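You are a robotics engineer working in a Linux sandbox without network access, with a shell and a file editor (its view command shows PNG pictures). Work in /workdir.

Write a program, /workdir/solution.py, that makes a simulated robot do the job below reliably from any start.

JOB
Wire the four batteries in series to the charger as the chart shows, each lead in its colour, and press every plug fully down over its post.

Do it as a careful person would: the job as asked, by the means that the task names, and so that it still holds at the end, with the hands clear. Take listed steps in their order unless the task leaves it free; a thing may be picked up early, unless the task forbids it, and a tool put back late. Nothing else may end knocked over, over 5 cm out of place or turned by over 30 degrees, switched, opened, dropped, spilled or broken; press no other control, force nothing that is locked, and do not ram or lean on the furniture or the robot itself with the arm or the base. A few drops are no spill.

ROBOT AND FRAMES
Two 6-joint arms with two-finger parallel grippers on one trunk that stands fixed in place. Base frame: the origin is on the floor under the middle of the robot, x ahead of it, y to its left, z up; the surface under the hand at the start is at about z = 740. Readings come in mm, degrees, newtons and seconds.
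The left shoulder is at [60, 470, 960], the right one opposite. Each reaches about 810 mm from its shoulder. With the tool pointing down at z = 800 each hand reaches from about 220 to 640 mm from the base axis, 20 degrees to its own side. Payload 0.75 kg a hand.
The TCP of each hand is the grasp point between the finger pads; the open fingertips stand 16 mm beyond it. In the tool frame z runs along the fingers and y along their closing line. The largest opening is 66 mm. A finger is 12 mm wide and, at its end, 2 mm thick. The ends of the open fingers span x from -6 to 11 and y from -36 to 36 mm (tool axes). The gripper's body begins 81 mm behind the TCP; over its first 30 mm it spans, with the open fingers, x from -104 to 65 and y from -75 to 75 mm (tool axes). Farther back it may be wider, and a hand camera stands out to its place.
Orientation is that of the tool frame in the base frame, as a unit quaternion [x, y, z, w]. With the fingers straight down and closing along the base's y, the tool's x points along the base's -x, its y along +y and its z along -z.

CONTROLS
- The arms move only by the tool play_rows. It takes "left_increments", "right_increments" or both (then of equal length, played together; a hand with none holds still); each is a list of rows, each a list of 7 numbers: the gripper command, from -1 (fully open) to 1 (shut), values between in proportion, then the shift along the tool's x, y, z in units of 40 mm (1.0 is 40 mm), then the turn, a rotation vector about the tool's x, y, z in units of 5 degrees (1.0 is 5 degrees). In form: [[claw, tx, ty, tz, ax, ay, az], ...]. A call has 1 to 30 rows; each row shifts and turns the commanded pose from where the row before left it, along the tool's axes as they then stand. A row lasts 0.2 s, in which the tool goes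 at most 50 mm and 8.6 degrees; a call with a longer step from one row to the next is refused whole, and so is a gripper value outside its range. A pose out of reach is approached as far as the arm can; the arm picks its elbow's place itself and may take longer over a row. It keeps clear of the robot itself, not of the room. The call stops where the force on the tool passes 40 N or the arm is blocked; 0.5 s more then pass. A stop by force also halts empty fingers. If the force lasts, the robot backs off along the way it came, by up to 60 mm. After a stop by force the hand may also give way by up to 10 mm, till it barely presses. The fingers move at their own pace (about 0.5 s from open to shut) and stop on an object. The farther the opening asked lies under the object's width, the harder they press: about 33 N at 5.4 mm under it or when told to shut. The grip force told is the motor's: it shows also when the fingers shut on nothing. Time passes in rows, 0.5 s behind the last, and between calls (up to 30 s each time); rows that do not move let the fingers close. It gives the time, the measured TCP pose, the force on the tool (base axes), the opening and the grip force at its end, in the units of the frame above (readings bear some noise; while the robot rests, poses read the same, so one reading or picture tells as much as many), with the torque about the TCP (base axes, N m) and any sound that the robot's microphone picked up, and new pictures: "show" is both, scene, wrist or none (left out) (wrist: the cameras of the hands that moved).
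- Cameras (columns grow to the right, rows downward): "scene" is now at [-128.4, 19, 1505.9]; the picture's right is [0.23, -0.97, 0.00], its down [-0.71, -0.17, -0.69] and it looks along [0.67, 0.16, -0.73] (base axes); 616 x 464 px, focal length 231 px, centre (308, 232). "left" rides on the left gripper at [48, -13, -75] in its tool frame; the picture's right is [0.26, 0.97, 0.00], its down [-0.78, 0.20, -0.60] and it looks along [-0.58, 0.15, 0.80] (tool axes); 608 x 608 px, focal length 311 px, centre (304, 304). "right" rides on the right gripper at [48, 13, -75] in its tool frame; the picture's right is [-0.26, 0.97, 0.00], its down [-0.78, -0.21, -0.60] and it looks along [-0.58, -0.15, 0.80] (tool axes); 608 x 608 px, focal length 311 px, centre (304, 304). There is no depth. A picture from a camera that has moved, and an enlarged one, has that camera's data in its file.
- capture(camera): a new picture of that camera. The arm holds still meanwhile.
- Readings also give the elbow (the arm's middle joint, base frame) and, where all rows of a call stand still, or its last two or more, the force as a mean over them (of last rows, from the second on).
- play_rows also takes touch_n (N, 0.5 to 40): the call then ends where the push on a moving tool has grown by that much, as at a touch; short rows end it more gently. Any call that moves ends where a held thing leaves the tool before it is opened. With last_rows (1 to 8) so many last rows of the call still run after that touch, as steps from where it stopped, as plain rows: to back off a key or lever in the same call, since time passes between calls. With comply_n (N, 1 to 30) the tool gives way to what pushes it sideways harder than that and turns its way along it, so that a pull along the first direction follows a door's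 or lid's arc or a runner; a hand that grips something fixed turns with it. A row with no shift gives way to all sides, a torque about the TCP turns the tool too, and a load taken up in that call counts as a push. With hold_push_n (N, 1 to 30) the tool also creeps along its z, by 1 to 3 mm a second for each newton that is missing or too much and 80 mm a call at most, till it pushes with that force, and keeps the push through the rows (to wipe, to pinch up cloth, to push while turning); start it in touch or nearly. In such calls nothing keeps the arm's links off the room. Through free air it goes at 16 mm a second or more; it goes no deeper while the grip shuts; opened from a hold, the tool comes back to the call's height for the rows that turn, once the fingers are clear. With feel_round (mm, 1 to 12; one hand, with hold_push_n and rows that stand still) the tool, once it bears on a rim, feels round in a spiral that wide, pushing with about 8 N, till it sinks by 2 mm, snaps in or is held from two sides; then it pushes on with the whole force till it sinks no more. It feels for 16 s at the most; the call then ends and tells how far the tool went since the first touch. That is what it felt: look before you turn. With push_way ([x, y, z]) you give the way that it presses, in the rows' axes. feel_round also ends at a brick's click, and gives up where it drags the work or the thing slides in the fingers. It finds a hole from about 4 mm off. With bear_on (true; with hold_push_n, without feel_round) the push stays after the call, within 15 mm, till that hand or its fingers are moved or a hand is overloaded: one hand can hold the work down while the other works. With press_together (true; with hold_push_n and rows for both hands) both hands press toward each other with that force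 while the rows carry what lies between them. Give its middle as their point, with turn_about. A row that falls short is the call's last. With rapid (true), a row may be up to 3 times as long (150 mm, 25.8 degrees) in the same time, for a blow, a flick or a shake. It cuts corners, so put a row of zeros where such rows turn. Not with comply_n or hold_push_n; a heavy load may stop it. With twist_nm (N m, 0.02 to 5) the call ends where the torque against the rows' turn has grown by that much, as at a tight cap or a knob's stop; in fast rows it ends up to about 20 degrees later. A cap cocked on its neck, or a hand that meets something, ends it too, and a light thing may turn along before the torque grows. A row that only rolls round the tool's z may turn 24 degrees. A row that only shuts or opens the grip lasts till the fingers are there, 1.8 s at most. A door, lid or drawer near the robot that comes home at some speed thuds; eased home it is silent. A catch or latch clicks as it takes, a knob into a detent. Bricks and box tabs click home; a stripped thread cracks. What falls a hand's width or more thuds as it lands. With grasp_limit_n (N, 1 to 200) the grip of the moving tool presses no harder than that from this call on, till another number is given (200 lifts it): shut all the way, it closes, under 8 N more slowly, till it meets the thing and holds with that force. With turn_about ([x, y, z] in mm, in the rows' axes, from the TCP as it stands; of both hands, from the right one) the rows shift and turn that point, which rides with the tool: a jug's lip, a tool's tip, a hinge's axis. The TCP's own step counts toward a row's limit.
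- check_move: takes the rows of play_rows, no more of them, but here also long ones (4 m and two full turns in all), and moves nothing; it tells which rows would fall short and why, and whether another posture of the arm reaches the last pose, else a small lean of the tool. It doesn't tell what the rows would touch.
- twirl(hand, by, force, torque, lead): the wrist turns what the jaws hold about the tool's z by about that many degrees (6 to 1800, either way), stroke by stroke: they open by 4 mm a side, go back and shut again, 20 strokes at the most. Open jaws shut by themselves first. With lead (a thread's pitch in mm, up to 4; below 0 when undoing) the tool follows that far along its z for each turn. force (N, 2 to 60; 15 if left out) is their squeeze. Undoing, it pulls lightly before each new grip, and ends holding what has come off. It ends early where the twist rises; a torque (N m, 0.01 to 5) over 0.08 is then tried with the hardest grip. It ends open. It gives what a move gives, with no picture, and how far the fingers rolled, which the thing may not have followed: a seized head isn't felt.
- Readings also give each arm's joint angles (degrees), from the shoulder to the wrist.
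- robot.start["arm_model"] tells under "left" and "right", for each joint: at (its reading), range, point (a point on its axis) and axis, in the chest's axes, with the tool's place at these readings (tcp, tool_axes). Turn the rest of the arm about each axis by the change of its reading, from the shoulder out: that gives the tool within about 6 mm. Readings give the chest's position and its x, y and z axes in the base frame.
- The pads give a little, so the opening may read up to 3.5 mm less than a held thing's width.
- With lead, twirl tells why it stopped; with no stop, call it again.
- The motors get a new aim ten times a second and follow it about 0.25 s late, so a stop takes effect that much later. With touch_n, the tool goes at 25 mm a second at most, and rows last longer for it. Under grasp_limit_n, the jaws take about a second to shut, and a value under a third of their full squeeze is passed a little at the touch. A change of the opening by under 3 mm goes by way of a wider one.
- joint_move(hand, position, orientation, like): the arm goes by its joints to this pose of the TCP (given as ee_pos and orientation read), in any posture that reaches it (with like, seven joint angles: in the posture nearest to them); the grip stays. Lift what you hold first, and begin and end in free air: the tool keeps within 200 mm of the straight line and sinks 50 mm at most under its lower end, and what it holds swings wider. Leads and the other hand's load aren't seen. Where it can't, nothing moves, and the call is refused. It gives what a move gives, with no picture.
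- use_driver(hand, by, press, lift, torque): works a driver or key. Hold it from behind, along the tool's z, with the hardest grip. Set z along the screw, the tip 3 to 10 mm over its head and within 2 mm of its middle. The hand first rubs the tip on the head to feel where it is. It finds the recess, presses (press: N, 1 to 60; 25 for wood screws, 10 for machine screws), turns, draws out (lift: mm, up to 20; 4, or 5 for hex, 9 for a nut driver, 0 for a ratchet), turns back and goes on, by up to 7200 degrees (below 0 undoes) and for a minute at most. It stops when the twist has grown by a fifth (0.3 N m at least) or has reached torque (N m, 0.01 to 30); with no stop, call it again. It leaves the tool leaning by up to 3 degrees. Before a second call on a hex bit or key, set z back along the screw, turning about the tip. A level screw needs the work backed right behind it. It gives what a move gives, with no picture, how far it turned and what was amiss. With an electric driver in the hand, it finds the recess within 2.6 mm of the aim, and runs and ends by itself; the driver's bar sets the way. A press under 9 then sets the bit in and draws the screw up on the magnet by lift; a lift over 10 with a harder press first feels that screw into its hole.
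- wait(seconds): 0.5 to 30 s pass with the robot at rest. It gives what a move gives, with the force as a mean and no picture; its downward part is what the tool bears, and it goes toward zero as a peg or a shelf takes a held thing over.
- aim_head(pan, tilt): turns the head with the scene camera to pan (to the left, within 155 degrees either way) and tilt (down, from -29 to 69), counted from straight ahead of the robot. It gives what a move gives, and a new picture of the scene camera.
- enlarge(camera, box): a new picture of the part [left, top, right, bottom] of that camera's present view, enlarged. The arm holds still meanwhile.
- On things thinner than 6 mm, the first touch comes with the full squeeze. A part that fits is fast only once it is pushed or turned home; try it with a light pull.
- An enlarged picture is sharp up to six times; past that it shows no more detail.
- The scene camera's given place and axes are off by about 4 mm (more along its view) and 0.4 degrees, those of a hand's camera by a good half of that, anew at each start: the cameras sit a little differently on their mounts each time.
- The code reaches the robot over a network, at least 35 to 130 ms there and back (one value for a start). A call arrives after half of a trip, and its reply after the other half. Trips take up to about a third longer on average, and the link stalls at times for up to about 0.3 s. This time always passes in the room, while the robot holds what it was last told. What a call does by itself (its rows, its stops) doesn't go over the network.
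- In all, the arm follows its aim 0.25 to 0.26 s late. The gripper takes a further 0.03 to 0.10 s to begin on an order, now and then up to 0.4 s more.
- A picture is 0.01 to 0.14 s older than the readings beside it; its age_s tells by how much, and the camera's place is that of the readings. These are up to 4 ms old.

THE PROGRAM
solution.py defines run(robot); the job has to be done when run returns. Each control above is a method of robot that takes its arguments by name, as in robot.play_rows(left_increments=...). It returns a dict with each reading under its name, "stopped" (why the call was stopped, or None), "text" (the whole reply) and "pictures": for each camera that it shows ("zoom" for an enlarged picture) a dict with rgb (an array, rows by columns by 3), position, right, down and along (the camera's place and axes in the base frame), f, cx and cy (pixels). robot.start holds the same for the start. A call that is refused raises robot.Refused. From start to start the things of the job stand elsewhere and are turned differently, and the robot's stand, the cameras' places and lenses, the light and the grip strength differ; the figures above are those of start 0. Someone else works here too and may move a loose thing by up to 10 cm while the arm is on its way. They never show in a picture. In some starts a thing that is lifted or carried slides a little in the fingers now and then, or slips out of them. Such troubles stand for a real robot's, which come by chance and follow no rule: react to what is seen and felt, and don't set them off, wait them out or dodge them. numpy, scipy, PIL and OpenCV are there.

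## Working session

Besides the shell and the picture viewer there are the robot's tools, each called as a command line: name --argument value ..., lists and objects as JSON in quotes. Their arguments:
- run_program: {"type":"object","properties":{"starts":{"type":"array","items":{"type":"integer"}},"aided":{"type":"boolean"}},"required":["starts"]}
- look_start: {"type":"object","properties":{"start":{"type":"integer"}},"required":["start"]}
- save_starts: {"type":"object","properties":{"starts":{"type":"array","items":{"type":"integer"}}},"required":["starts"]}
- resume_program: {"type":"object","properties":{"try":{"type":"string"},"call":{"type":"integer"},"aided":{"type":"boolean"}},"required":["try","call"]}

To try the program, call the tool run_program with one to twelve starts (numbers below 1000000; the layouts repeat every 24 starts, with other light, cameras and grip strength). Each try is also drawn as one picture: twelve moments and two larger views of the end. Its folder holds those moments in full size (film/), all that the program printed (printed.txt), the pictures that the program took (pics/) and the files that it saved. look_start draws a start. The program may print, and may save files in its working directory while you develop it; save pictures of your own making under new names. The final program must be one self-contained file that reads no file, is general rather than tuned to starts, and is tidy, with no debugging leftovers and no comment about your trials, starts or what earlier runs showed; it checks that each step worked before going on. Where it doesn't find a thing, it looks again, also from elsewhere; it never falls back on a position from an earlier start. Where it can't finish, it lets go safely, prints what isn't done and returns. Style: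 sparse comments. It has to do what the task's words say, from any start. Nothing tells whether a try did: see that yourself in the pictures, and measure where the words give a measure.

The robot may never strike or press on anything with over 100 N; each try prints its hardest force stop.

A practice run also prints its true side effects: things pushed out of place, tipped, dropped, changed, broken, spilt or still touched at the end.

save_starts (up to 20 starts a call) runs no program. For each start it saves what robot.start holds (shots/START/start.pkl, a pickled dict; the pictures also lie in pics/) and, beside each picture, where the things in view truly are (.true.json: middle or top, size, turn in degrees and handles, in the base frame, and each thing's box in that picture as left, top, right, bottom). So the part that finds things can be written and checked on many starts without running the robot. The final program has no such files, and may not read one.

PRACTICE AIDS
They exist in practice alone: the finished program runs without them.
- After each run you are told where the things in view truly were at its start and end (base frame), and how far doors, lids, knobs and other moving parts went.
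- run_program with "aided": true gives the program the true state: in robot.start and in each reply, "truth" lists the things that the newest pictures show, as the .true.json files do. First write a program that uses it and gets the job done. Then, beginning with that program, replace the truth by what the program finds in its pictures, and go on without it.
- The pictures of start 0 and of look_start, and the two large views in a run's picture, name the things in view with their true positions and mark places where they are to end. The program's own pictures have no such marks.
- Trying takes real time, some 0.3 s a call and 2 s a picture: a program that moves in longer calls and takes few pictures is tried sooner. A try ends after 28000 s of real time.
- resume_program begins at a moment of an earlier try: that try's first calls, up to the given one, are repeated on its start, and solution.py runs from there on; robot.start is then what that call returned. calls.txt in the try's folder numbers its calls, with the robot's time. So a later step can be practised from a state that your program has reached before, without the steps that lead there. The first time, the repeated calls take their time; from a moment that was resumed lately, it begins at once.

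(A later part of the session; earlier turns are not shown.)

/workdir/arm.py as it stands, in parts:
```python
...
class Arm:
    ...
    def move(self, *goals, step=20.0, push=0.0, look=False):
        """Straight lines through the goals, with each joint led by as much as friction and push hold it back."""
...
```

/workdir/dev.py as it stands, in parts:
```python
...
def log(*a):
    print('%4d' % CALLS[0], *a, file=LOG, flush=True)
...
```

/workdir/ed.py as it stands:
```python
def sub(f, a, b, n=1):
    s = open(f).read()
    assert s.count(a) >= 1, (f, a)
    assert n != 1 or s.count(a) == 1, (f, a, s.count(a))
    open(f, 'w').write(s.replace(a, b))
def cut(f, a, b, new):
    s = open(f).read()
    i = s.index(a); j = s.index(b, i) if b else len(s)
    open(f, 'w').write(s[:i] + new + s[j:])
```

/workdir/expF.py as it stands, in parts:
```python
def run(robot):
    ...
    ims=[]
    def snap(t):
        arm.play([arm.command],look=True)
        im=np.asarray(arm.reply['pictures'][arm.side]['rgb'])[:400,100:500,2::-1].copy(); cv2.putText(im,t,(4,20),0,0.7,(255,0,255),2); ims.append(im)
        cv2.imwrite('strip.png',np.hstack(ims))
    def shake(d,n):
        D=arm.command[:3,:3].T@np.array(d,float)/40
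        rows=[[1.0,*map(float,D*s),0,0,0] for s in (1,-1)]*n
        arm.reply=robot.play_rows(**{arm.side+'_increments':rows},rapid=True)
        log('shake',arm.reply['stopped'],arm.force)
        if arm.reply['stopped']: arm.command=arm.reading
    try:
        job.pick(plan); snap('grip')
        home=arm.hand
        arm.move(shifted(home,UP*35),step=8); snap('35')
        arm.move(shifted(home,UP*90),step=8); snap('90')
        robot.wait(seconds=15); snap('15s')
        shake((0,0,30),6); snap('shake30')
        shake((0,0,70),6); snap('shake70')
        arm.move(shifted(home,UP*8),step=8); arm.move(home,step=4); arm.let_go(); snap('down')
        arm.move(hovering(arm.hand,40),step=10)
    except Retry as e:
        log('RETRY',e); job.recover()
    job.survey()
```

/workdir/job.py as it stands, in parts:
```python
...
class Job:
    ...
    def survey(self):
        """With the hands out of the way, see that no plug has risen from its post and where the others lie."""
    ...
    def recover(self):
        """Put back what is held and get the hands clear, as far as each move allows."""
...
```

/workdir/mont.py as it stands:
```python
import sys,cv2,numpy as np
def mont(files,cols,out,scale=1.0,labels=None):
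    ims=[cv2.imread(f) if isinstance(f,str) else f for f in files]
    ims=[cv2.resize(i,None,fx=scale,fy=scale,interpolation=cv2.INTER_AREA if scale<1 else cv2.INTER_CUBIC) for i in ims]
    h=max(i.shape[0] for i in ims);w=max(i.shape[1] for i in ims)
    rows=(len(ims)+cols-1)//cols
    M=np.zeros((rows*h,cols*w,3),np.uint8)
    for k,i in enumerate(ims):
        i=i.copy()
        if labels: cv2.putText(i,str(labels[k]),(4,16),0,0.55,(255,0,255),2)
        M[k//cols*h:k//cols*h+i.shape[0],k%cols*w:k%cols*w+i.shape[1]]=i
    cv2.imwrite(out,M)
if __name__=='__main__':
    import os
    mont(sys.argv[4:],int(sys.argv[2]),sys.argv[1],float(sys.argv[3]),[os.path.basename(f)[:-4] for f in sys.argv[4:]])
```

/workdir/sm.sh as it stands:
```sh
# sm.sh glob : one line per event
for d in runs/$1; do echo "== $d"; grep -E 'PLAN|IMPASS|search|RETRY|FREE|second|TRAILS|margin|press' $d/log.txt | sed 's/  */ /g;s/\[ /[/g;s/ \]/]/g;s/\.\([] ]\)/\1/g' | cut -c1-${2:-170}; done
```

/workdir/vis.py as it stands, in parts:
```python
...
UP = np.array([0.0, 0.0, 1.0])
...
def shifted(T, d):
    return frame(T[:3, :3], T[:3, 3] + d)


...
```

View /workdir/viz/a.png

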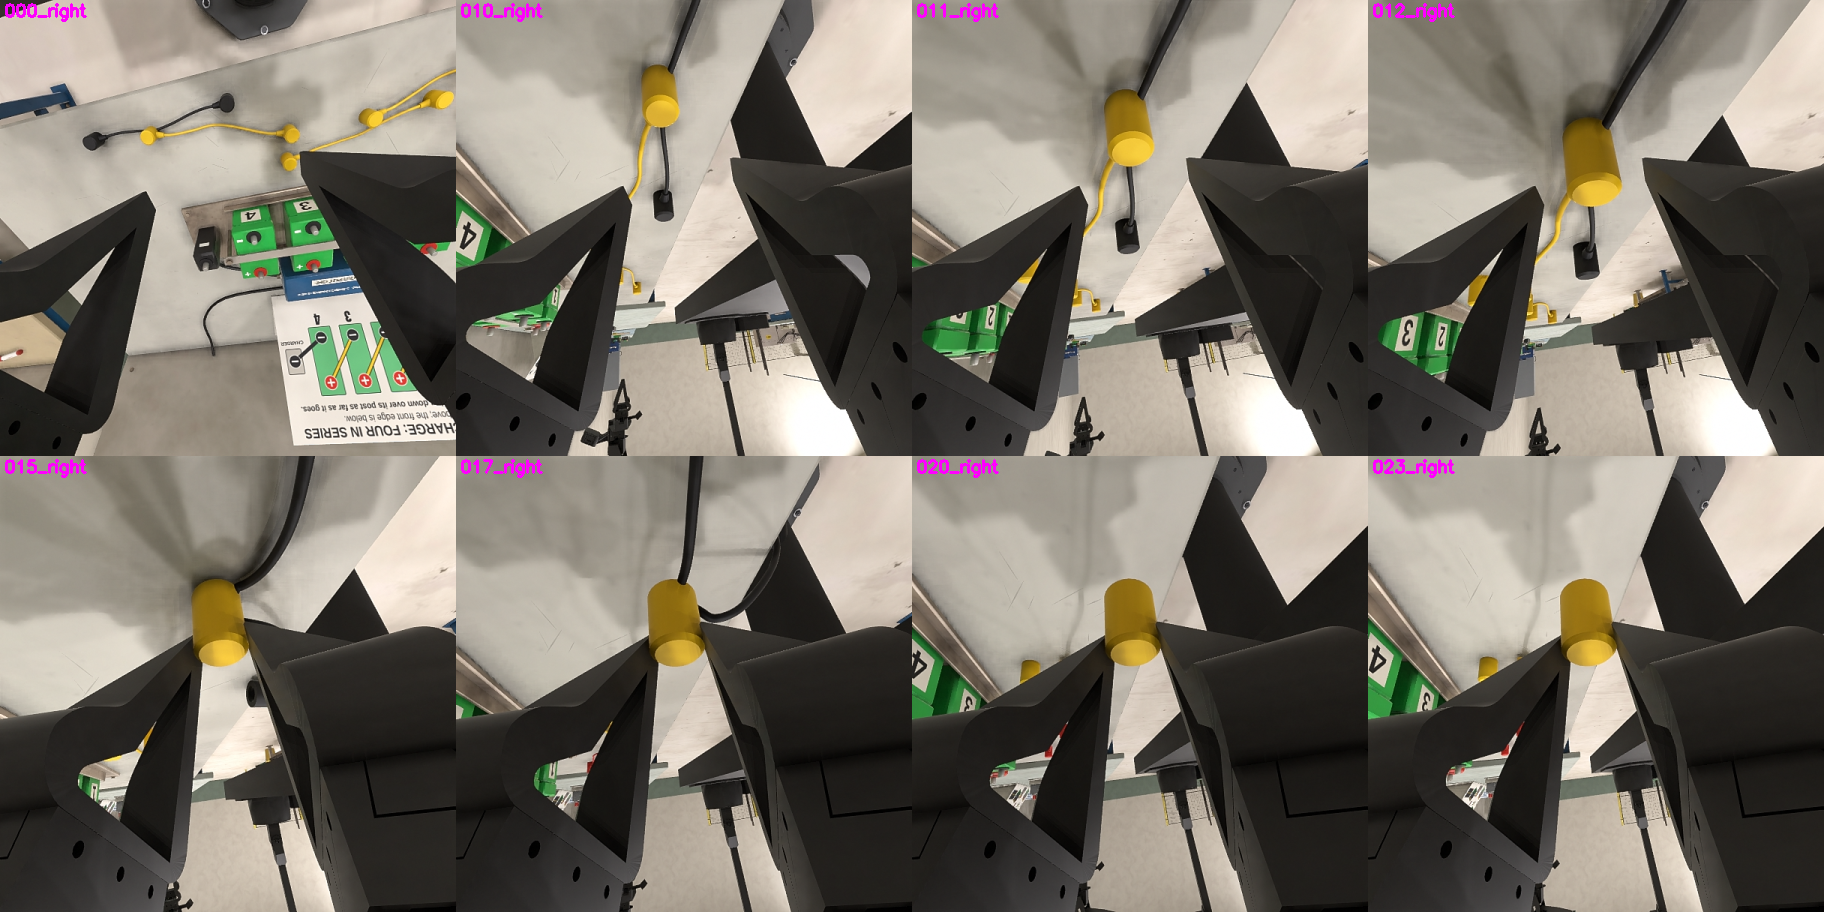

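View /workdir/runs/039_start125/film.png

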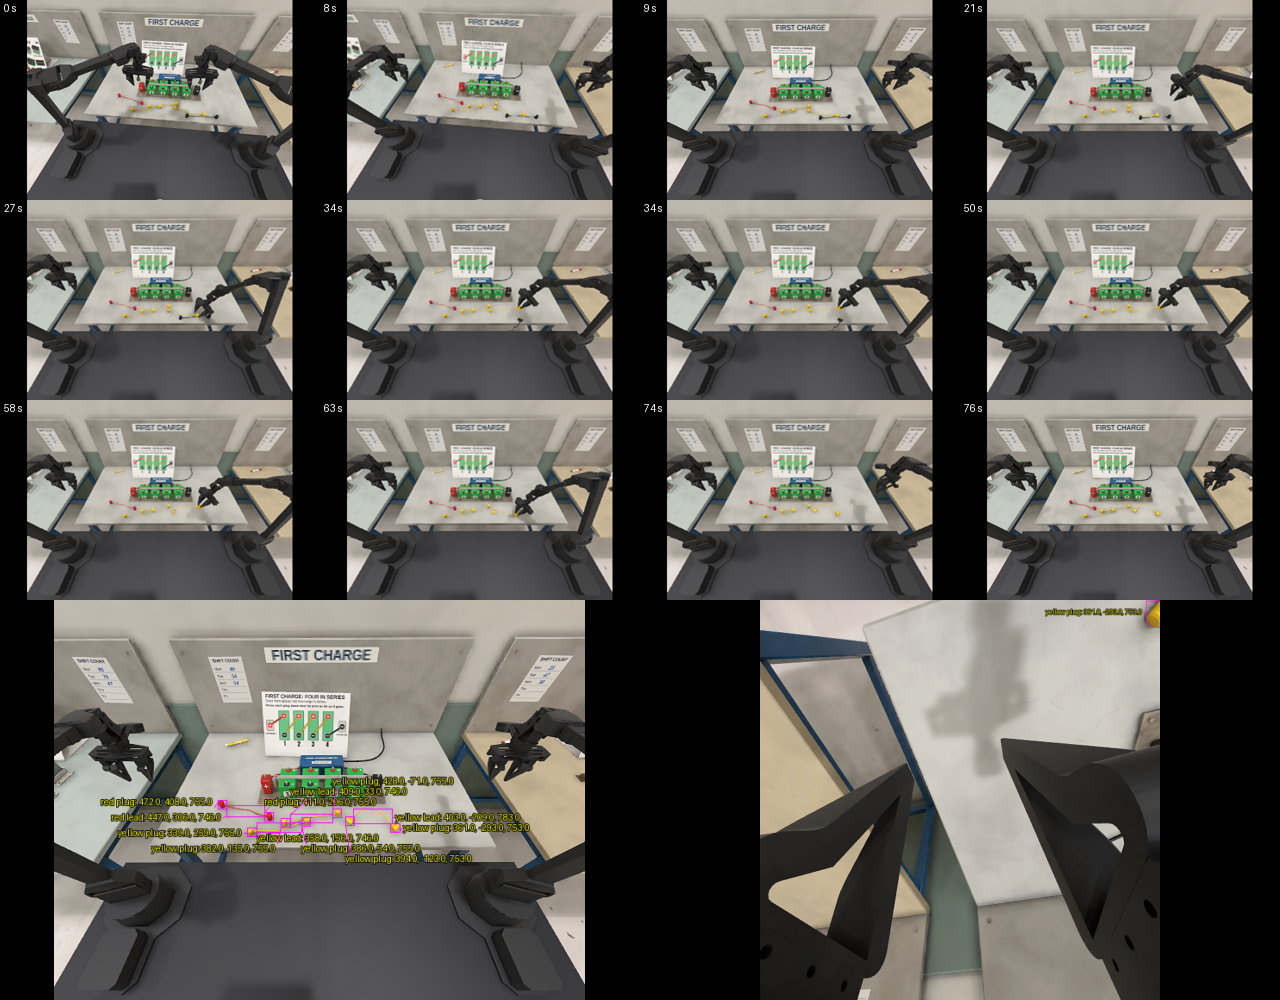

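```bash
cd /workdir && python3 - <<'E'
from ed import *
cut('expF.py',"        robot.wait(seconds=15)","    except Retry","        arm.move(shifted(home,UP*140),step=8); snap('140')\n        return\n")
sub('expF.py',"log('RETRY',e); job.recover()\n    job.survey()","log('RETRY',e)")
sub('expF.py',"[:400,100:500,2::-1]","[:450,30:580,2::-1]")
E
cat vis.py dev.py model.py see.py kin.py arm.py plan.py job.py expF.py > solution.py
```

```text
(no output)
```

run_program --starts '[149,173,197,221,161,185]'

```text
start 149: the program ran to its end; ended at 41 s after 18 calls; force stops 0; side effects: string yellow lead b is still touched; picture: runs/040_start149/film.png
truly, at the start (base frame, mm): red lead middle [447.0, 306.0, 746.0]; red plug middle [472.0, 408.0, 755.0], turned -107.0 degrees; red plug middle [411.0, 206.0, 755.0], turned 73.0 degrees; yellow lead middle [358.0, 156.0, 746.0]; yellow plug middle [339.0, 259.0, 755.0], turned -77.0 degrees; yellow plug middle [386.0, 54.0, 755.0], turned 103.0 degrees; yellow lead middle [409.0, 33.0, 746.0]; yellow plug middle [382.0, 135.0, 755.0], turned -78.0 degrees; yellow plug middle [428.0, -71.0, 755.0], turned 103.0 degrees; yellow lead middle [358.0, -176.0, 746.0]; yellow plug middle [384.0, -73.0, 755.0], turned -102.0 degrees; yellow plug middle [342.0, -280.0, 755.0], turned 79.0 degrees; black lead middle [331.0, -266.0, 745.0]; black plug middle [322.0, -161.0, 755.0], turned -89.0 degrees; black plug middle [330.0, -371.0, 755.0], turned 93.0 degrees
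truly, at the end (base frame, mm): red lead middle [447.0, 306.0, 746.0]; red plug middle [472.0, 408.0, 755.0], turned -107.0 degrees; red plug middle [411.0, 206.0, 755.0], turned 73.0 degrees; yellow lead middle [358.0, 156.0, 746.0]; yellow plug middle [339.0, 259.0, 755.0], turned -77.0 degrees; yellow plug middle [386.0, 54.0, 755.0], turned 103.0 degrees; yellow lead middle [409.0, 33.0, 746.0]; yellow plug middle [382.0, 135.0, 755.0], turned -78.0 degrees; yellow plug middle [428.0, -71.0, 755.0], turned 103.0 degrees; yellow lead middle [356.0, -189.0, 837.0]; yellow plug middle [369.0, -115.0, 761.0], turned -100.0 degrees; yellow plug middle [341.0, -274.0, 896.0], turned 75.0 degrees; black lead middle [337.0, -278.0, 813.0]; black plug middle [311.0, -242.0, 755.0], turned -89.0 degrees; black plug middle [351.0, -309.0, 756.0], turned 9.0 degrees

start 173: the program ran to its end; ended at 40 s after 18 calls; force stops 0; side effects: string yellow lead b is still touched; picture: runs/040_start173/film.png
truly, at the start (base frame, mm): red lead middle [447.0, 306.0, 746.0]; red plug middle [472.0, 408.0, 755.0], turned -107.0 degrees; red plug middle [411.0, 206.0, 755.0], turned 73.0 degrees; yellow lead middle [358.0, 156.0, 746.0]; yellow plug middle [339.0, 259.0, 755.0], turned -77.0 degrees; yellow plug middle [386.0, 54.0, 755.0], turned 103.0 degrees; yellow lead middle [409.0, 33.0, 746.0]; yellow plug middle [382.0, 135.0, 755.0], turned -78.0 degrees; yellow plug middle [428.0, -71.0, 755.0], turned 103.0 degrees; yellow lead middle [358.0, -176.0, 746.0]; yellow plug middle [384.0, -73.0, 755.0], turned -102.0 degrees; yellow plug middle [342.0, -280.0, 755.0], turned 79.0 degrees; black lead middle [331.0, -266.0, 745.0]; black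 plug middle [322.0, -161.0, 755.0], turned -89.0 degrees; black plug middle [330.0, -371.0, 755.0], turned 93.0 degrees
truly, at the end (base frame, mm): red lead middle [447.0, 306.0, 746.0]; red plug middle [472.0, 408.0, 755.0], turned -107.0 degrees; red plug middle [411.0, 206.0, 755.0], turned 73.0 degrees; yellow lead middle [358.0, 156.0, 746.0]; yellow plug middle [339.0, 259.0, 755.0], turned -77.0 degrees; yellow plug middle [386.0, 54.0, 755.0], turned 103.0 degrees; yellow lead middle [409.0, 33.0, 746.0]; yellow plug middle [382.0, 135.0, 755.0], turned -78.0 degrees; yellow plug middle [428.0, -71.0, 755.0], turned 103.0 degrees; yellow lead middle [359.0, -192.0, 838.0]; yellow plug middle [374.0, -120.0, 761.0], turned -97.0 degrees; yellow plug middle [343.0, -277.0, 897.0], turned 74.0 degrees; black lead middle [337.0, -276.0, 847.0]; black plug middle [324.0, -261.0, 782.0], turned -140.0 degrees; black plug middle [350.0, -296.0, 791.0], turned -134.0 degrees

start 197: the program ran to its end; ended at 37 s after 18 calls; force stops 0; side effects: string yellow lead b is still touched; picture: runs/040_start197/film.png
truly, at the start (base frame, mm): red lead middle [447.0, 306.0, 746.0]; red plug middle [472.0, 408.0, 755.0], turned -107.0 degrees; red plug middle [411.0, 206.0, 755.0], turned 73.0 degrees; yellow lead middle [358.0, 156.0, 746.0]; yellow plug middle [339.0, 259.0, 755.0], turned -77.0 degrees; yellow plug middle [386.0, 54.0, 755.0], turned 103.0 degrees; yellow lead middle [409.0, 33.0, 746.0]; yellow plug middle [382.0, 135.0, 755.0], turned -78.0 degrees; yellow plug middle [428.0, -71.0, 755.0], turned 103.0 degrees; yellow lead middle [358.0, -176.0, 746.0]; yellow plug middle [384.0, -73.0, 755.0], turned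 -102.0 degrees; yellow plug middle [342.0, -280.0, 755.0], turned 79.0 degrees; black lead middle [331.0, -266.0, 745.0]; black plug middle [322.0, -161.0, 755.0], turned -89.0 degrees; black plug middle [330.0, -371.0, 755.0], turned 93.0 degrees
truly, at the end (base frame, mm): red lead middle [447.0, 306.0, 746.0]; red plug middle [472.0, 408.0, 755.0], turned -107.0 degrees; red plug middle [411.0, 206.0, 755.0], turned 73.0 degrees; yellow lead middle [358.0, 156.0, 746.0]; yellow plug middle [339.0, 259.0, 755.0], turned -77.0 degrees; yellow plug middle [386.0, 54.0, 755.0], turned 103.0 degrees; yellow lead middle [409.0, 33.0, 746.0]; yellow plug middle [382.0, 135.0, 755.0], turned -78.0 degrees; yellow plug middle [428.0, -71.0, 755.0], turned 103.0 degrees; yellow lead middle [380.0, -199.0, 841.0]; yellow plug middle [405.0, -143.0, 755.0], turned -84.0 degrees; yellow plug middle [349.0, -277.0, 898.0], turned 70.0 degrees; black lead middle [330.0, -267.0, 746.0]; black plug middle [323.0, -162.0, 755.0], turned -85.0 degrees; black plug middle [329.0, -373.0, 755.0], turned 97.0 degrees

start 221: the program ran to its end; ended at 38 s after 18 calls; force stops 0; side effects: string yellow lead b is still touched; picture: runs/040_start221/film.png
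truly, at the start (base frame, mm): red lead middle [447.0, 306.0, 746.0]; red plug middle [472.0, 408.0, 755.0], turned -107.0 degrees; red plug middle [411.0, 206.0, 755.0], turned 73.0 degrees; yellow lead middle [358.0, 156.0, 746.0]; yellow plug middle [339.0, 259.0, 755.0], turned -77.0 degrees; yellow plug middle [386.0, 54.0, 755.0], turned 103.0 degrees; yellow lead middle [409.0, 33.0, 746.0]; yellow plug middle [382.0, 135.0, 755.0], turned -78.0 degrees; yellow plug middle [428.0, -71.0, 755.0], turned 103.0 degrees; yellow lead middle [358.0, -176.0, 746.0]; yellow plug middle [384.0, -73.0, 755.0], turned -102.0 degrees; yellow plug middle [342.0, -280.0, 755.0], turned 79.0 degrees; black lead middle [331.0, -266.0, 745.0]; black plug middle [322.0, -161.0, 755.0], turned -89.0 degrees; black plug middle [330.0, -371.0, 755.0], turned 93.0 degrees
truly, at the end (base frame, mm): red lead middle [447.0, 306.0, 746.0]; red plug middle [472.0, 408.0, 755.0], turned -107.0 degrees; red plug middle [411.0, 206.0, 755.0], turned 73.0 degrees; yellow lead middle [358.0, 156.0, 746.0]; yellow plug middle [339.0, 259.0, 755.0], turned -77.0 degrees; yellow plug middle [386.0, 54.0, 755.0], turned 103.0 degrees; yellow lead middle [409.0, 33.0, 746.0]; yellow plug middle [382.0, 135.0, 755.0], turned -78.0 degrees; yellow plug middle [428.0, -71.0, 755.0], turned 103.0 degrees; yellow lead middle [364.0, -196.0, 838.0]; yellow plug middle [379.0, -123.0, 761.0], turned -94.0 degrees; yellow plug middle [345.0, -280.0, 895.0], turned 71.0 degrees; black lead middle [352.0, -271.0, 748.0]; black plug middle [327.0, -175.0, 755.0], turned -76.0 degrees; black plug middle [332.0, -366.0, 755.0], turned 70.0 degrees

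start 161: the program ran to its end; ended at 36 s after 17 calls; force stops 0; side effects: string yellow lead a is still touched; picture: runs/040_start161/film.png
truly, at the start (base frame, mm): red lead middle [362.0, 203.0, 746.0]; red plug middle [335.0, 305.0, 755.0], turned -78.0 degrees; red plug middle [380.0, 99.0, 755.0], turned 102.0 degrees; yellow lead middle [336.0, 151.0, 746.0]; yellow plug middle [355.0, 255.0, 755.0], turned -98.0 degrees; yellow plug middle [326.0, 46.0, 755.0], turned 82.0 degrees; yellow lead middle [433.0, -16.0, 746.0]; yellow plug middle [433.0, 89.0, 755.0], turned -92.0 degrees; yellow plug middle [425.0, -121.0, 755.0], turned 88.0 degrees; yellow lead middle [358.0, -154.0, 746.0]; yellow plug middle [334.0, -51.0, 755.0], turned -74.0 degrees; yellow plug middle [392.0, -254.0, 755.0], turned 106.0 degrees; black lead middle [454.0, -343.0, 746.0]; black plug middle [445.0, -238.0, 755.0], turned -88.0 degrees; black plug middle [453.0, -449.0, 755.0], turned 92.0 degrees
truly, at the end (base frame, mm): red lead middle [359.0, 197.0, 750.0]; red plug middle [308.0, 285.0, 751.0], turned -59.0 degrees; red plug middle [379.0, 95.0, 755.0], turned 106.0 degrees; yellow lead middle [328.0, 173.0, 838.0]; yellow plug middle [355.0, 252.0, 897.0], turned -104.0 degrees; yellow plug middle [312.0, 109.0, 755.0], turned 98.0 degrees; yellow lead middle [433.0, -16.0, 746.0]; yellow plug middle [433.0, 89.0, 755.0], turned -92.0 degrees; yellow plug middle [425.0, -121.0, 755.0], turned 88.0 degrees; yellow lead middle [358.0, -154.0, 746.0]; yellow plug middle [334.0, -51.0, 755.0], turned -74.0 degrees; yellow plug middle [392.0, -254.0, 755.0], turned 106.0 degrees; black lead middle [454.0, -343.0, 746.0]; black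 plug middle [445.0, -238.0, 755.0], turned -88.0 degrees; black plug middle [453.0, -449.0, 755.0], turned 92.0 degrees

start 185: the program ran to its end; ended at 40 s after 19 calls; force stops 0; side effects: string yellow lead a is still touched; picture: runs/040_start185/film.png
truly, at the start (base frame, mm): red lead middle [362.0, 203.0, 746.0]; red plug middle [335.0, 305.0, 755.0], turned -78.0 degrees; red plug middle [380.0, 99.0, 755.0], turned 102.0 degrees; yellow lead middle [336.0, 151.0, 746.0]; yellow plug middle [355.0, 255.0, 755.0], turned -98.0 degrees; yellow plug middle [326.0, 45.0, 755.0], turned 82.0 degrees; yellow lead middle [433.0, -16.0, 746.0]; yellow plug middle [433.0, 89.0, 755.0], turned -92.0 degrees; yellow plug middle [425.0, -122.0, 755.0], turned 88.0 degrees; yellow lead middle [358.0, -154.0, 746.0]; yellow plug middle [334.0, -51.0, 755.0], turned -74.0 degrees; yellow plug middle [392.0, -254.0, 755.0], turned 106.0 degrees; black lead middle [453.0, -343.0, 746.0]; black plug middle [444.0, -238.0, 755.0], turned -88.0 degrees; black plug middle [453.0, -449.0, 755.0], turned 92.0 degrees
truly, at the end (base frame, mm): red lead middle [377.0, 207.0, 746.0]; red plug middle [329.0, 294.0, 755.0], turned -43.0 degrees; red plug middle [380.0, 105.0, 755.0], turned 90.0 degrees; yellow lead middle [334.0, 173.0, 838.0]; yellow plug middle [356.0, 256.0, 894.0], turned -98.0 degrees; yellow plug middle [317.0, 104.0, 758.0], turned 93.0 degrees; yellow lead middle [433.0, -16.0, 746.0]; yellow plug middle [433.0, 89.0, 755.0], turned -92.0 degrees; yellow plug middle [425.0, -122.0, 755.0], turned 88.0 degrees; yellow lead middle [358.0, -154.0, 746.0]; yellow plug middle [334.0, -51.0, 755.0], turned -74.0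 degrees; yellow plug middle [392.0, -254.0, 755.0], turned 106.0 degrees; black lead middle [453.0, -343.0, 746.0]; black plug middle [444.0, -238.0, 755.0], turned -88.0 degrees; black plug middle [453.0, -449.0, 755.0], turned 92.0 degrees
```

```bash
cd /workdir; for s in 149 173 197 221 161 185; do grep -E "^ +[0-9]+ (PLAN|  near 0|RETRY)" runs/040_start$s/log.txt | sed 's/array//g;s/np.float64//g;s/  */ /g' | cut -c1-170; done; python3 mont.py viz/a.png 1 0.6 runs/040_start{149,173,197,221,161,185}/strip.png
```

```text
 6 PLAN right yellow p[ 347.4 -282.6 755.6] tilt 3 boot 75/-2 -> [ 347.4 -282.6 755.6] boot 75 cost 3.0 grip az 40 tilt 30 [ 18. 35. 114. 42. 42. -130.]
 10 near 0 85/104 p[ 347.4 -282.6 755.4] tilt 2 boot 74/-2 miss [-1.6 -0.8 1. ]
 6 PLAN right yellow p[ 349.6 -286.2 755.2] tilt 1 boot 76/-0 -> [ 349.6 -286.2 755.2] boot 76 cost 3.0 grip az 40 tilt 30 [ 16. 36. 113. 43. 45. -132.]
 10 near 0 82/103 p[ 349.6 -286.2 755.3] tilt 2 boot 74/-2 miss [ 0.9 -0.4 1.1]
 6 PLAN right yellow p[ 333. -286.5 755.1] tilt 1 boot 76/-1 -> [ 333. -286.5 755.1] boot 76 cost 3.0 grip az 40 tilt 30 [ 15. 36. 113. 43. 45. -133.]
 10 near 0 79/97 p[ 333. -286.5 755.3] tilt 2 boot 77/-1 miss [-2. -3. -1.]
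 6 PLAN right yellow p[ 347.5 -285.7 755.4] tilt 2 boot 75/-1 -> [ 347.5 -285.7 755.4] boot 75 cost 3.0 grip az 40 tilt 30 [ 17. 35. 114. 43. 43. -132.]
 10 near 0 84/103 p[ 347.5 -285.7 755.4] tilt 2 boot 74/-2 miss [-1.6 -1.8 1. ]
 6 PLAN left yellow p[343.8 263.3 755.5] tilt 3 boot -97/-1 -> [343.8 263.3 755.5] boot -97 cost 3.0 grip az 120 tilt 30 [ -55. 35. 117. 64. 36. -134.]
 9 near 0 78/111 p[343.8 263.3 755.3] tilt 1 boot -95/1 miss [ 0.7 -1.9 1.5]
 6 PLAN left yellow p[359.7 258.8 755.3] tilt 1 boot -96/-0 -> [359.7 258.8 755.3] boot -96 cost 3.0 grip az 120 tilt 30 [ -54. 35. 116. 62. 35. -131.]
 9 near 0 76/107 p[359.7 258.8 755.3] tilt 1 boot -95/1 miss [ 2.6 -3.3 0. ]
 10 near 0 77/109 p[359.7 258.8 755.3] tilt 2 boot -95/1 miss [-1.8 -1.1 -3.5]
 11 near 0 77/110 p[359.7 258.8 755.3] tilt 2 boot -95/1 miss [0.9 1. 0.4]
```

View /workdir/viz/a.png

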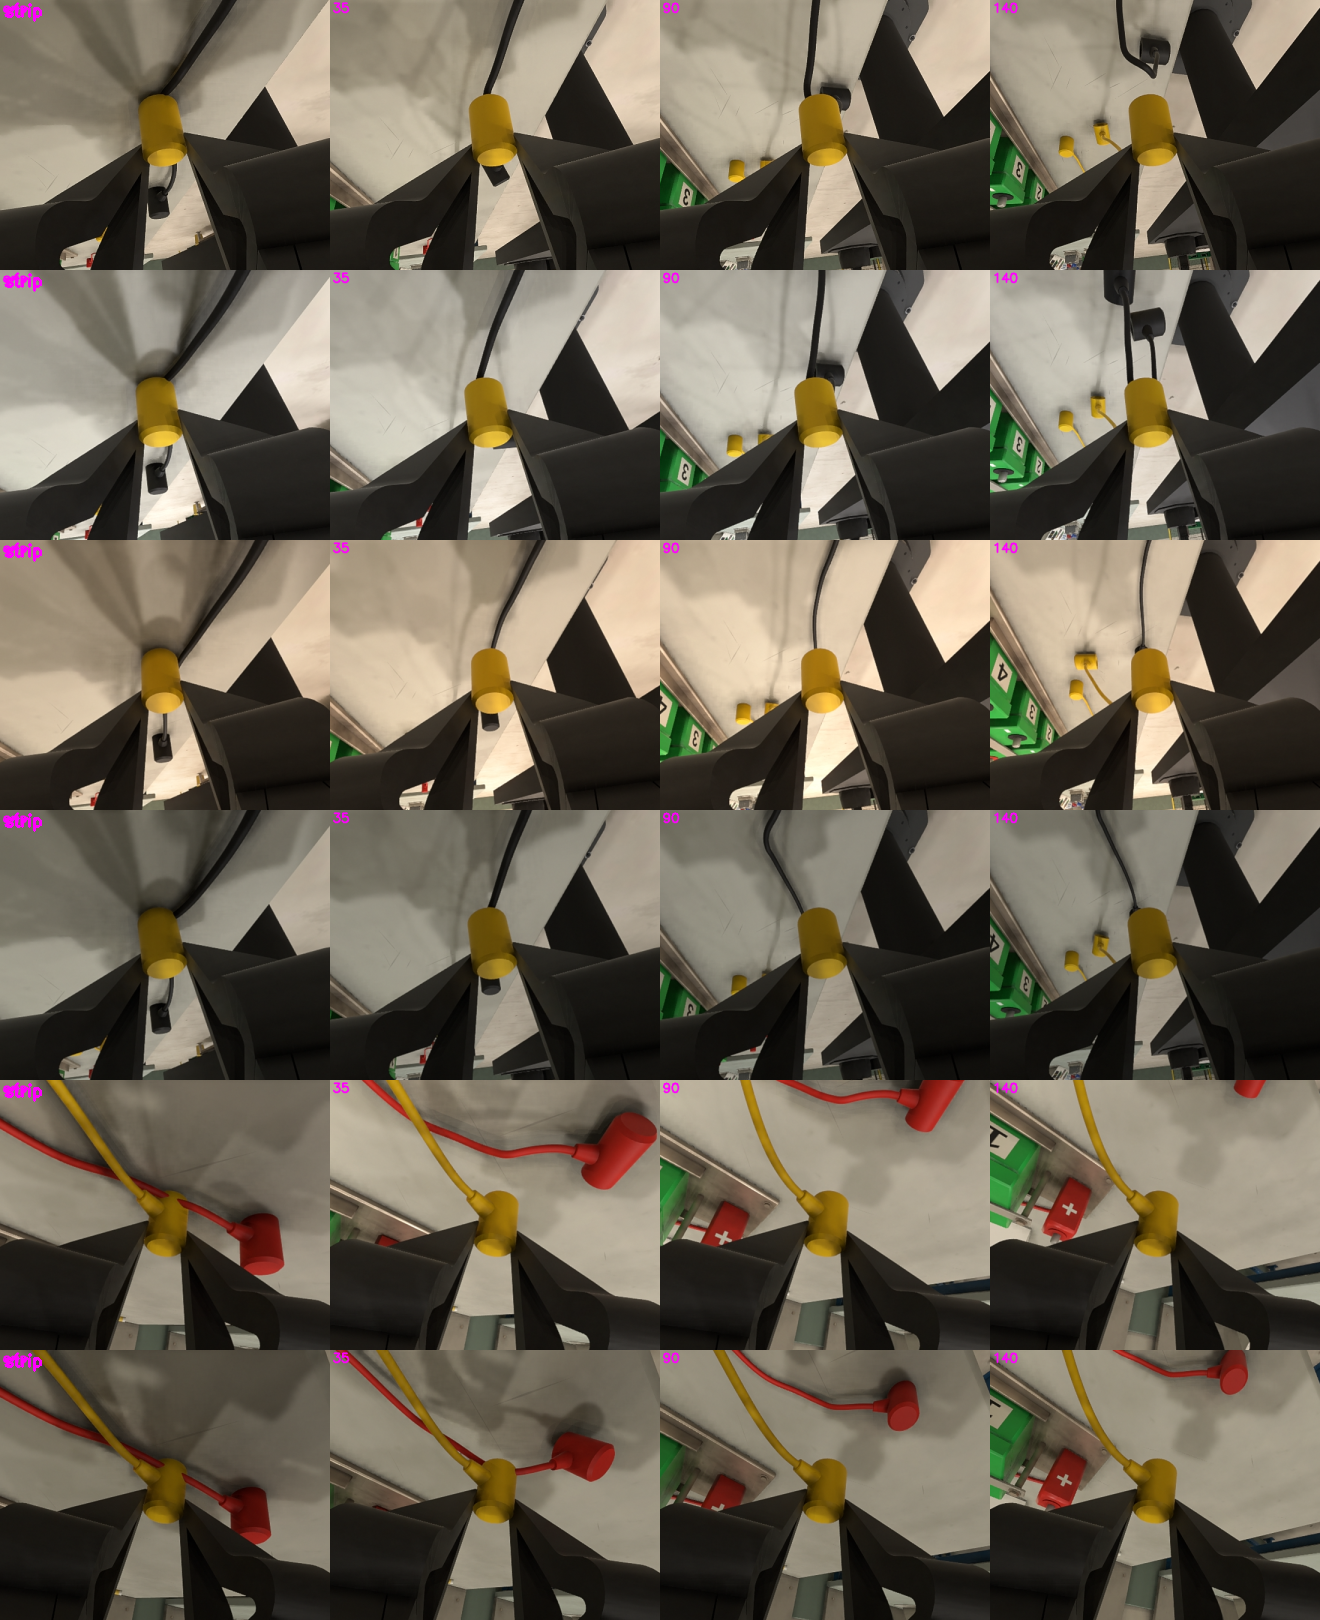

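```bash
cd /workdir && python3 - <<'E'
from ed import *
cut('expF.py',"    def snap(t):","    def shake",'''    def snap(t):
        r=robot.play_rows(**{arm.side+'_increments':[[arm.claw,0,0,0,0,0,0]]},show='scene')
        th=r['truth']; th=th['things'] if isinstance(th,dict) else th
        log('SNAP',t,[(x['centre'],x['size'][2]) for x in th if x['name']=='black lead'],[x['centre'] for x in th if x['name']=='black plug'])
''')
cut('expF.py',"        arm.move(shifted(home,UP*35)","    except Retry",'''        arm.move(shifted(home,UP*50),step=8); snap('50')
        if robot.start['head pan, tilt'][0]*10%2<1:
            for k in range(3): robot.wait(seconds=6); snap('wait')
        for k in range(3): shake((0,0,45),4); snap('shake45')
        arm.move(shifted(home,UP*120),step=8); snap('120')
''')
E
cat vis.py dev.py model.py see.py kin.py arm.py plan.py job.py expF.py > solution.py
```

```text
(no output)
```

run_program --starts '[149,173,221,125,245,269]' --aided true

```text
start 149: the program crashed; ended at 32 s after 12 calls; force stops 0; side effects: string yellow lead b is still touched; string black lead is still touched; picture: runs/041_start149/film.png
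truly, at the start (base frame, mm): red lead middle [447.0, 306.0, 746.0]; red plug middle [472.0, 408.0, 755.0], turned -107.0 degrees; red plug middle [411.0, 206.0, 755.0], turned 73.0 degrees; yellow lead middle [358.0, 156.0, 746.0]; yellow plug middle [339.0, 259.0, 755.0], turned -77.0 degrees; yellow plug middle [386.0, 54.0, 755.0], turned 103.0 degrees; yellow lead middle [409.0, 33.0, 746.0]; yellow plug middle [382.0, 135.0, 755.0], turned -78.0 degrees; yellow plug middle [428.0, -71.0, 755.0], turned 103.0 degrees; yellow lead middle [358.0, -176.0, 746.0]; yellow plug middle [384.0, -73.0, 755.0], turned -102.0 degrees; yellow plug middle [342.0, -280.0, 755.0], turned 79.0 degrees; black lead middle [331.0, -266.0, 745.0]; black plug middle [322.0, -161.0, 755.0], turned -89.0 degrees; black plug middle [330.0, -371.0, 755.0], turned 93.0 degrees
truly, at the end (base frame, mm): red lead middle [447.0, 306.0, 746.0]; red plug middle [472.0, 408.0, 755.0], turned -107.0 degrees; red plug middle [411.0, 206.0, 755.0], turned 73.0 degrees; yellow lead middle [358.0, 156.0, 746.0]; yellow plug middle [339.0, 259.0, 755.0], turned -77.0 degrees; yellow plug middle [386.0, 54.0, 755.0], turned 103.0 degrees; yellow lead middle [409.0, 33.0, 746.0]; yellow plug middle [382.0, 135.0, 755.0], turned -78.0 degrees; yellow plug middle [428.0, -71.0, 755.0], turned 103.0 degrees; yellow lead middle [362.0, -176.0, 745.0]; yellow plug middle [384.0, -73.0, 755.0], turned -100.0 degrees; yellow plug middle [343.0, -279.0, 756.0], turned 70.0 degrees; black lead middle [325.0, -276.0, 754.0]; black plug middle [314.0, -178.0, 758.0], turned -98.0 degrees; black plug middle [324.0, -373.0, 755.0], turned 83.0 degrees
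Traceback (most recent call last):
  File "solution.py", line 1863, in run
    job.pick(plan); snap('grip')
                    ~~~~^^^^^^^^
  File "solution.py", line 1855, in snap
    log('SNAP',t,[(x['centre'],x['size'][2]) for x in th if x['name']=='black lead'],[x['centre'] for x in th if x['name']=='black plug'])
                               ~^^^^^^^^
KeyError: 'size'

start 173: the program crashed; ended at 30 s after 12 calls; force stops 0; side effects: string yellow lead b is still touched; picture: runs/041_start173/film.png
truly, at the start (base frame, mm): red lead middle [447.0, 306.0, 746.0]; red plug middle [472.0, 408.0, 755.0], turned -107.0 degrees; red plug middle [411.0, 206.0, 755.0], turned 73.0 degrees; yellow lead middle [358.0, 156.0, 746.0]; yellow plug middle [339.0, 259.0, 755.0], turned -77.0 degrees; yellow plug middle [386.0, 54.0, 755.0], turned 103.0 degrees; yellow lead middle [409.0, 33.0, 746.0]; yellow plug middle [382.0, 135.0, 755.0], turned -78.0 degrees; yellow plug middle [428.0, -71.0, 755.0], turned 103.0 degrees; yellow lead middle [358.0, -176.0, 746.0]; yellow plug middle [384.0, -73.0, 755.0], turned -102.0 degrees; yellow plug middle [342.0, -280.0, 755.0], turned 79.0 degrees; black lead middle [331.0, -266.0, 745.0]; black plug middle [322.0, -161.0, 755.0], turned -89.0 degrees; black plug middle [330.0, -371.0, 755.0], turned 93.0 degrees
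truly, at the end (base frame, mm): red lead middle [447.0, 306.0, 746.0]; red plug middle [472.0, 408.0, 755.0], turned -107.0 degrees; red plug middle [411.0, 206.0, 755.0], turned 73.0 degrees; yellow lead middle [358.0, 156.0, 746.0]; yellow plug middle [339.0, 259.0, 755.0], turned -77.0 degrees; yellow plug middle [386.0, 54.0, 755.0], turned 103.0 degrees; yellow lead middle [409.0, 33.0, 746.0]; yellow plug middle [382.0, 135.0, 755.0], turned -78.0 degrees; yellow plug middle [428.0, -71.0, 755.0], turned 103.0 degrees; yellow lead middle [358.0, -176.0, 746.0]; yellow plug middle [384.0, -73.0, 755.0], turned -102.0 degrees; yellow plug middle [342.0, -280.0, 755.0], turned 78.0 degrees; black lead middle [331.0, -266.0, 745.0]; black plug middle [322.0, -161.0, 755.0], turned -89.0 degrees; black plug middle [330.0, -371.0, 755.0], turned 93.0 degrees
Traceback (most recent call last):
  File "solution.py", line 1863, in run
    job.pick(plan); snap('grip')
                    ~~~~^^^^^^^^
  File "solution.py", line 1855, in snap
    log('SNAP',t,[(x['centre'],x['size'][2]) for x in th if x['name']=='black lead'],[x['centre'] for x in th if x['name']=='black plug'])
                               ~^^^^^^^^
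KeyError: 'size'

start 221: the program crashed; ended at 31 s after 12 calls; force stops 0; side effects: string yellow lead b is still touched; picture: runs/041_start221/film.png
truly, at the start (base frame, mm): red lead middle [447.0, 306.0, 746.0]; red plug middle [472.0, 408.0, 755.0], turned -107.0 degrees; red plug middle [411.0, 206.0, 755.0], turned 73.0 degrees; yellow lead middle [358.0, 156.0, 746.0]; yellow plug middle [339.0, 259.0, 755.0], turned -77.0 degrees; yellow plug middle [386.0, 54.0, 755.0], turned 103.0 degrees; yellow lead middle [409.0, 33.0, 746.0]; yellow plug middle [382.0, 135.0, 755.0], turned -78.0 degrees; yellow plug middle [428.0, -71.0, 755.0], turned 103.0 degrees; yellow lead middle [358.0, -176.0, 746.0]; yellow plug middle [384.0, -73.0, 755.0], turned -102.0 degrees; yellow plug middle [342.0, -280.0, 755.0], turned 79.0 degrees; black lead middle [331.0, -266.0, 745.0]; black plug middle [322.0, -161.0, 755.0], turned -89.0 degrees; black plug middle [330.0, -371.0, 755.0], turned 93.0 degrees
truly, at the end (base frame, mm): red lead middle [447.0, 306.0, 746.0]; red plug middle [472.0, 408.0, 755.0], turned -107.0 degrees; red plug middle [411.0, 206.0, 755.0], turned 73.0 degrees; yellow lead middle [358.0, 156.0, 746.0]; yellow plug middle [339.0, 259.0, 755.0], turned -77.0 degrees; yellow plug middle [386.0, 54.0, 755.0], turned 103.0 degrees; yellow lead middle [409.0, 33.0, 746.0]; yellow plug middle [382.0, 135.0, 755.0], turned -78.0 degrees; yellow plug middle [428.0, -71.0, 755.0], turned 103.0 degrees; yellow lead middle [359.0, -175.0, 745.0]; yellow plug middle [384.0, -73.0, 755.0], turned -102.0 degrees; yellow plug middle [341.0, -277.0, 756.0], turned 72.0 degrees; black lead middle [329.0, -272.0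, 749.0]; black plug middle [324.0, -170.0, 755.0], turned -97.0 degrees; black plug middle [329.0, -371.0, 755.0], turned 93.0 degrees
Traceback (most recent call last):
  File "solution.py", line 1863, in run
    job.pick(plan); snap('grip')
                    ~~~~^^^^^^^^
  File "solution.py", line 1855, in snap
    log('SNAP',t,[(x['centre'],x['size'][2]) for x in th if x['name']=='black lead'],[x['centre'] for x in th if x['name']=='black plug'])
                               ~^^^^^^^^
KeyError: 'size'

start 125: the program crashed; ended at 31 s after 12 calls; force stops 0; side effects: string yellow lead b is still touched; picture: runs/041_start125/film.png
truly, at the start (base frame, mm): red lead middle [447.0, 306.0, 746.0]; red plug middle [472.0, 408.0, 755.0], turned -107.0 degrees; red plug middle [411.0, 206.0, 755.0], turned 73.0 degrees; yellow lead middle [358.0, 156.0, 746.0]; yellow plug middle [339.0, 259.0, 755.0], turned -77.0 degrees; yellow plug middle [386.0, 54.0, 755.0], turned 103.0 degrees; yellow lead middle [409.0, 33.0, 746.0]; yellow plug middle [382.0, 135.0, 755.0], turned -78.0 degrees; yellow plug middle [428.0, -71.0, 755.0], turned 103.0 degrees; yellow lead middle [358.0, -176.0, 746.0]; yellow plug middle [384.0, -73.0, 755.0], turned -102.0 degrees; yellow plug middle [342.0, -280.0, 755.0], turned 79.0 degrees; black lead middle [331.0, -266.0, 745.0]; black plug middle [322.0, -161.0, 755.0], turned -89.0 degrees; black plug middle [330.0, -371.0, 755.0], turned 93.0 degrees
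truly, at the end (base frame, mm): red lead middle [447.0, 306.0, 746.0]; red plug middle [472.0, 408.0, 755.0], turned -107.0 degrees; red plug middle [411.0, 206.0, 755.0], turned 73.0 degrees; yellow lead middle [358.0, 156.0, 746.0]; yellow plug middle [339.0, 259.0, 755.0], turned -77.0 degrees; yellow plug middle [386.0, 54.0, 755.0], turned 103.0 degrees; yellow lead middle [409.0, 33.0, 746.0]; yellow plug middle [382.0, 135.0, 755.0], turned -78.0 degrees; yellow plug middle [428.0, -71.0, 755.0], turned 103.0 degrees; yellow lead middle [359.0, -175.0, 746.0]; yellow plug middle [384.0, -73.0, 755.0], turned -101.0 degrees; yellow plug middle [344.0, -279.0, 758.0], turned 79.0 degrees; black lead middle [328.0, -266.0, 746.0]; black plug middle [322.0, -162.0, 755.0], turned -92.0 degrees; black plug middle [326.0, -368.0, 755.0], turned 100.0 degrees
Traceback (most recent call last):
  File "solution.py", line 1863, in run
    job.pick(plan); snap('grip')
                    ~~~~^^^^^^^^
  File "solution.py", line 1855, in snap
    log('SNAP',t,[(x['centre'],x['size'][2]) for x in th if x['name']=='black lead'],[x['centre'] for x in th if x['name']=='black plug'])
                               ~^^^^^^^^
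KeyError: 'size'

start 245: the program crashed; ended at 31 s after 12 calls; force stops 0; side effects: string yellow lead b is still touched; picture: runs/041_start245/film.png
truly, at the start (base frame, mm): red lead middle [447.0, 306.0, 746.0]; red plug middle [472.0, 408.0, 755.0], turned -107.0 degrees; red plug middle [411.0, 206.0, 755.0], turned 73.0 degrees; yellow lead middle [358.0, 156.0, 746.0]; yellow plug middle [339.0, 259.0, 755.0], turned -77.0 degrees; yellow plug middle [386.0, 54.0, 755.0], turned 103.0 degrees; yellow lead middle [409.0, 33.0, 746.0]; yellow plug middle [382.0, 136.0, 755.0], turned -77.0 degrees; yellow plug middle [428.0, -70.0, 755.0], turned 103.0 degrees; yellow lead middle [359.0, -176.0, 746.0]; yellow plug middle [384.0, -73.0, 755.0], turned -102.0 degrees; yellow plug middle [342.0, -280.0, 755.0], turned 79.0 degrees; black lead middle [331.0, -266.0, 745.0]; black plug middle [322.0, -161.0, 755.0], turned -89.0 degrees; black plug middle [331.0, -371.0, 755.0], turned 94.0 degrees
truly, at the end (base frame, mm): red lead middle [447.0, 306.0, 746.0]; red plug middle [472.0, 408.0, 755.0], turned -107.0 degrees; red plug middle [411.0, 206.0, 755.0], turned 73.0 degrees; yellow lead middle [358.0, 156.0, 746.0]; yellow plug middle [339.0, 259.0, 755.0], turned -77.0 degrees; yellow plug middle [386.0, 54.0, 755.0], turned 103.0 degrees; yellow lead middle [409.0, 33.0, 746.0]; yellow plug middle [382.0, 136.0, 755.0], turned -77.0 degrees; yellow plug middle [428.0, -70.0, 755.0], turned 103.0 degrees; yellow lead middle [359.0, -175.0, 745.0]; yellow plug middle [384.0, -73.0, 755.0], turned -102.0 degrees; yellow plug middle [344.0, -279.0, 755.0], turned 76.0 degrees; black lead middle [329.0, -264.0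, 746.0]; black plug middle [322.0, -161.0, 755.0], turned -90.0 degrees; black plug middle [327.0, -367.0, 755.0], turned 99.0 degrees
Traceback (most recent call last):
  File "solution.py", line 1863, in run
    job.pick(plan); snap('grip')
                    ~~~~^^^^^^^^
  File "solution.py", line 1855, in snap
    log('SNAP',t,[(x['centre'],x['size'][2]) for x in th if x['name']=='black lead'],[x['centre'] for x in th if x['name']=='black plug'])
                               ~^^^^^^^^
KeyError: 'size'

start 269: the program crashed; ended at 31 s after 12 calls; force stops 0; side effects: string yellow lead b is still touched; picture: runs/041_start269/film.png
truly, at the start (base frame, mm): red lead middle [447.0, 306.0, 746.0]; red plug middle [472.0, 408.0, 755.0], turned -107.0 degrees; red plug middle [411.0, 206.0, 755.0], turned 73.0 degrees; yellow lead middle [358.0, 156.0, 746.0]; yellow plug middle [339.0, 259.0, 755.0], turned -77.0 degrees; yellow plug middle [386.0, 54.0, 755.0], turned 103.0 degrees; yellow lead middle [409.0, 33.0, 746.0]; yellow plug middle [382.0, 135.0, 755.0], turned -78.0 degrees; yellow plug middle [428.0, -71.0, 755.0], turned 103.0 degrees; yellow lead middle [358.0, -176.0, 746.0]; yellow plug middle [384.0, -73.0, 755.0], turned -102.0 degrees; yellow plug middle [342.0, -280.0, 755.0], turned 79.0 degrees; black lead middle [331.0, -266.0, 745.0]; black plug middle [322.0, -161.0, 755.0], turned -89.0 degrees; black plug middle [330.0, -371.0, 755.0], turned 93.0 degrees
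truly, at the end (base frame, mm): red lead middle [447.0, 306.0, 746.0]; red plug middle [472.0, 408.0, 755.0], turned -107.0 degrees; red plug middle [411.0, 206.0, 755.0], turned 73.0 degrees; yellow lead middle [358.0, 156.0, 746.0]; yellow plug middle [339.0, 259.0, 755.0], turned -77.0 degrees; yellow plug middle [386.0, 54.0, 755.0], turned 103.0 degrees; yellow lead middle [409.0, 33.0, 746.0]; yellow plug middle [382.0, 135.0, 755.0], turned -78.0 degrees; yellow plug middle [428.0, -71.0, 755.0], turned 103.0 degrees; yellow lead middle [358.0, -173.0, 746.0]; yellow plug middle [384.0, -71.0, 755.0], turned -104.0 degrees; yellow plug middle [340.0, -276.0, 757.0], turned 74.0 degrees; black lead middle [314.0, -282.0, 751.0]; black plug middle [280.0, -196.0, 751.0], turned -93.0 degrees; black plug middle [325.0, -370.0, 755.0], turned 87.0 degrees
Traceback (most recent call last):
  File "solution.py", line 1863, in run
    job.pick(plan); snap('grip')
                    ~~~~^^^^^^^^
  File "solution.py", line 1855, in snap
    log('SNAP',t,[(x['centre'],x['size'][2]) for x in th if x['name']=='black lead'],[x['centre'] for x in th if x['name']=='black plug'])
                               ~^^^^^^^^
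KeyError: 'size'
```

```bash
cd /workdir; for d in runs/041*; do echo $d; grep -E "SNAP|RETRY" $d/log.txt | cut -c1-200; done
```

```text
runs/041_start125
runs/041_start149
runs/041_start173
runs/041_start221
runs/041_start245
runs/041_start269
```

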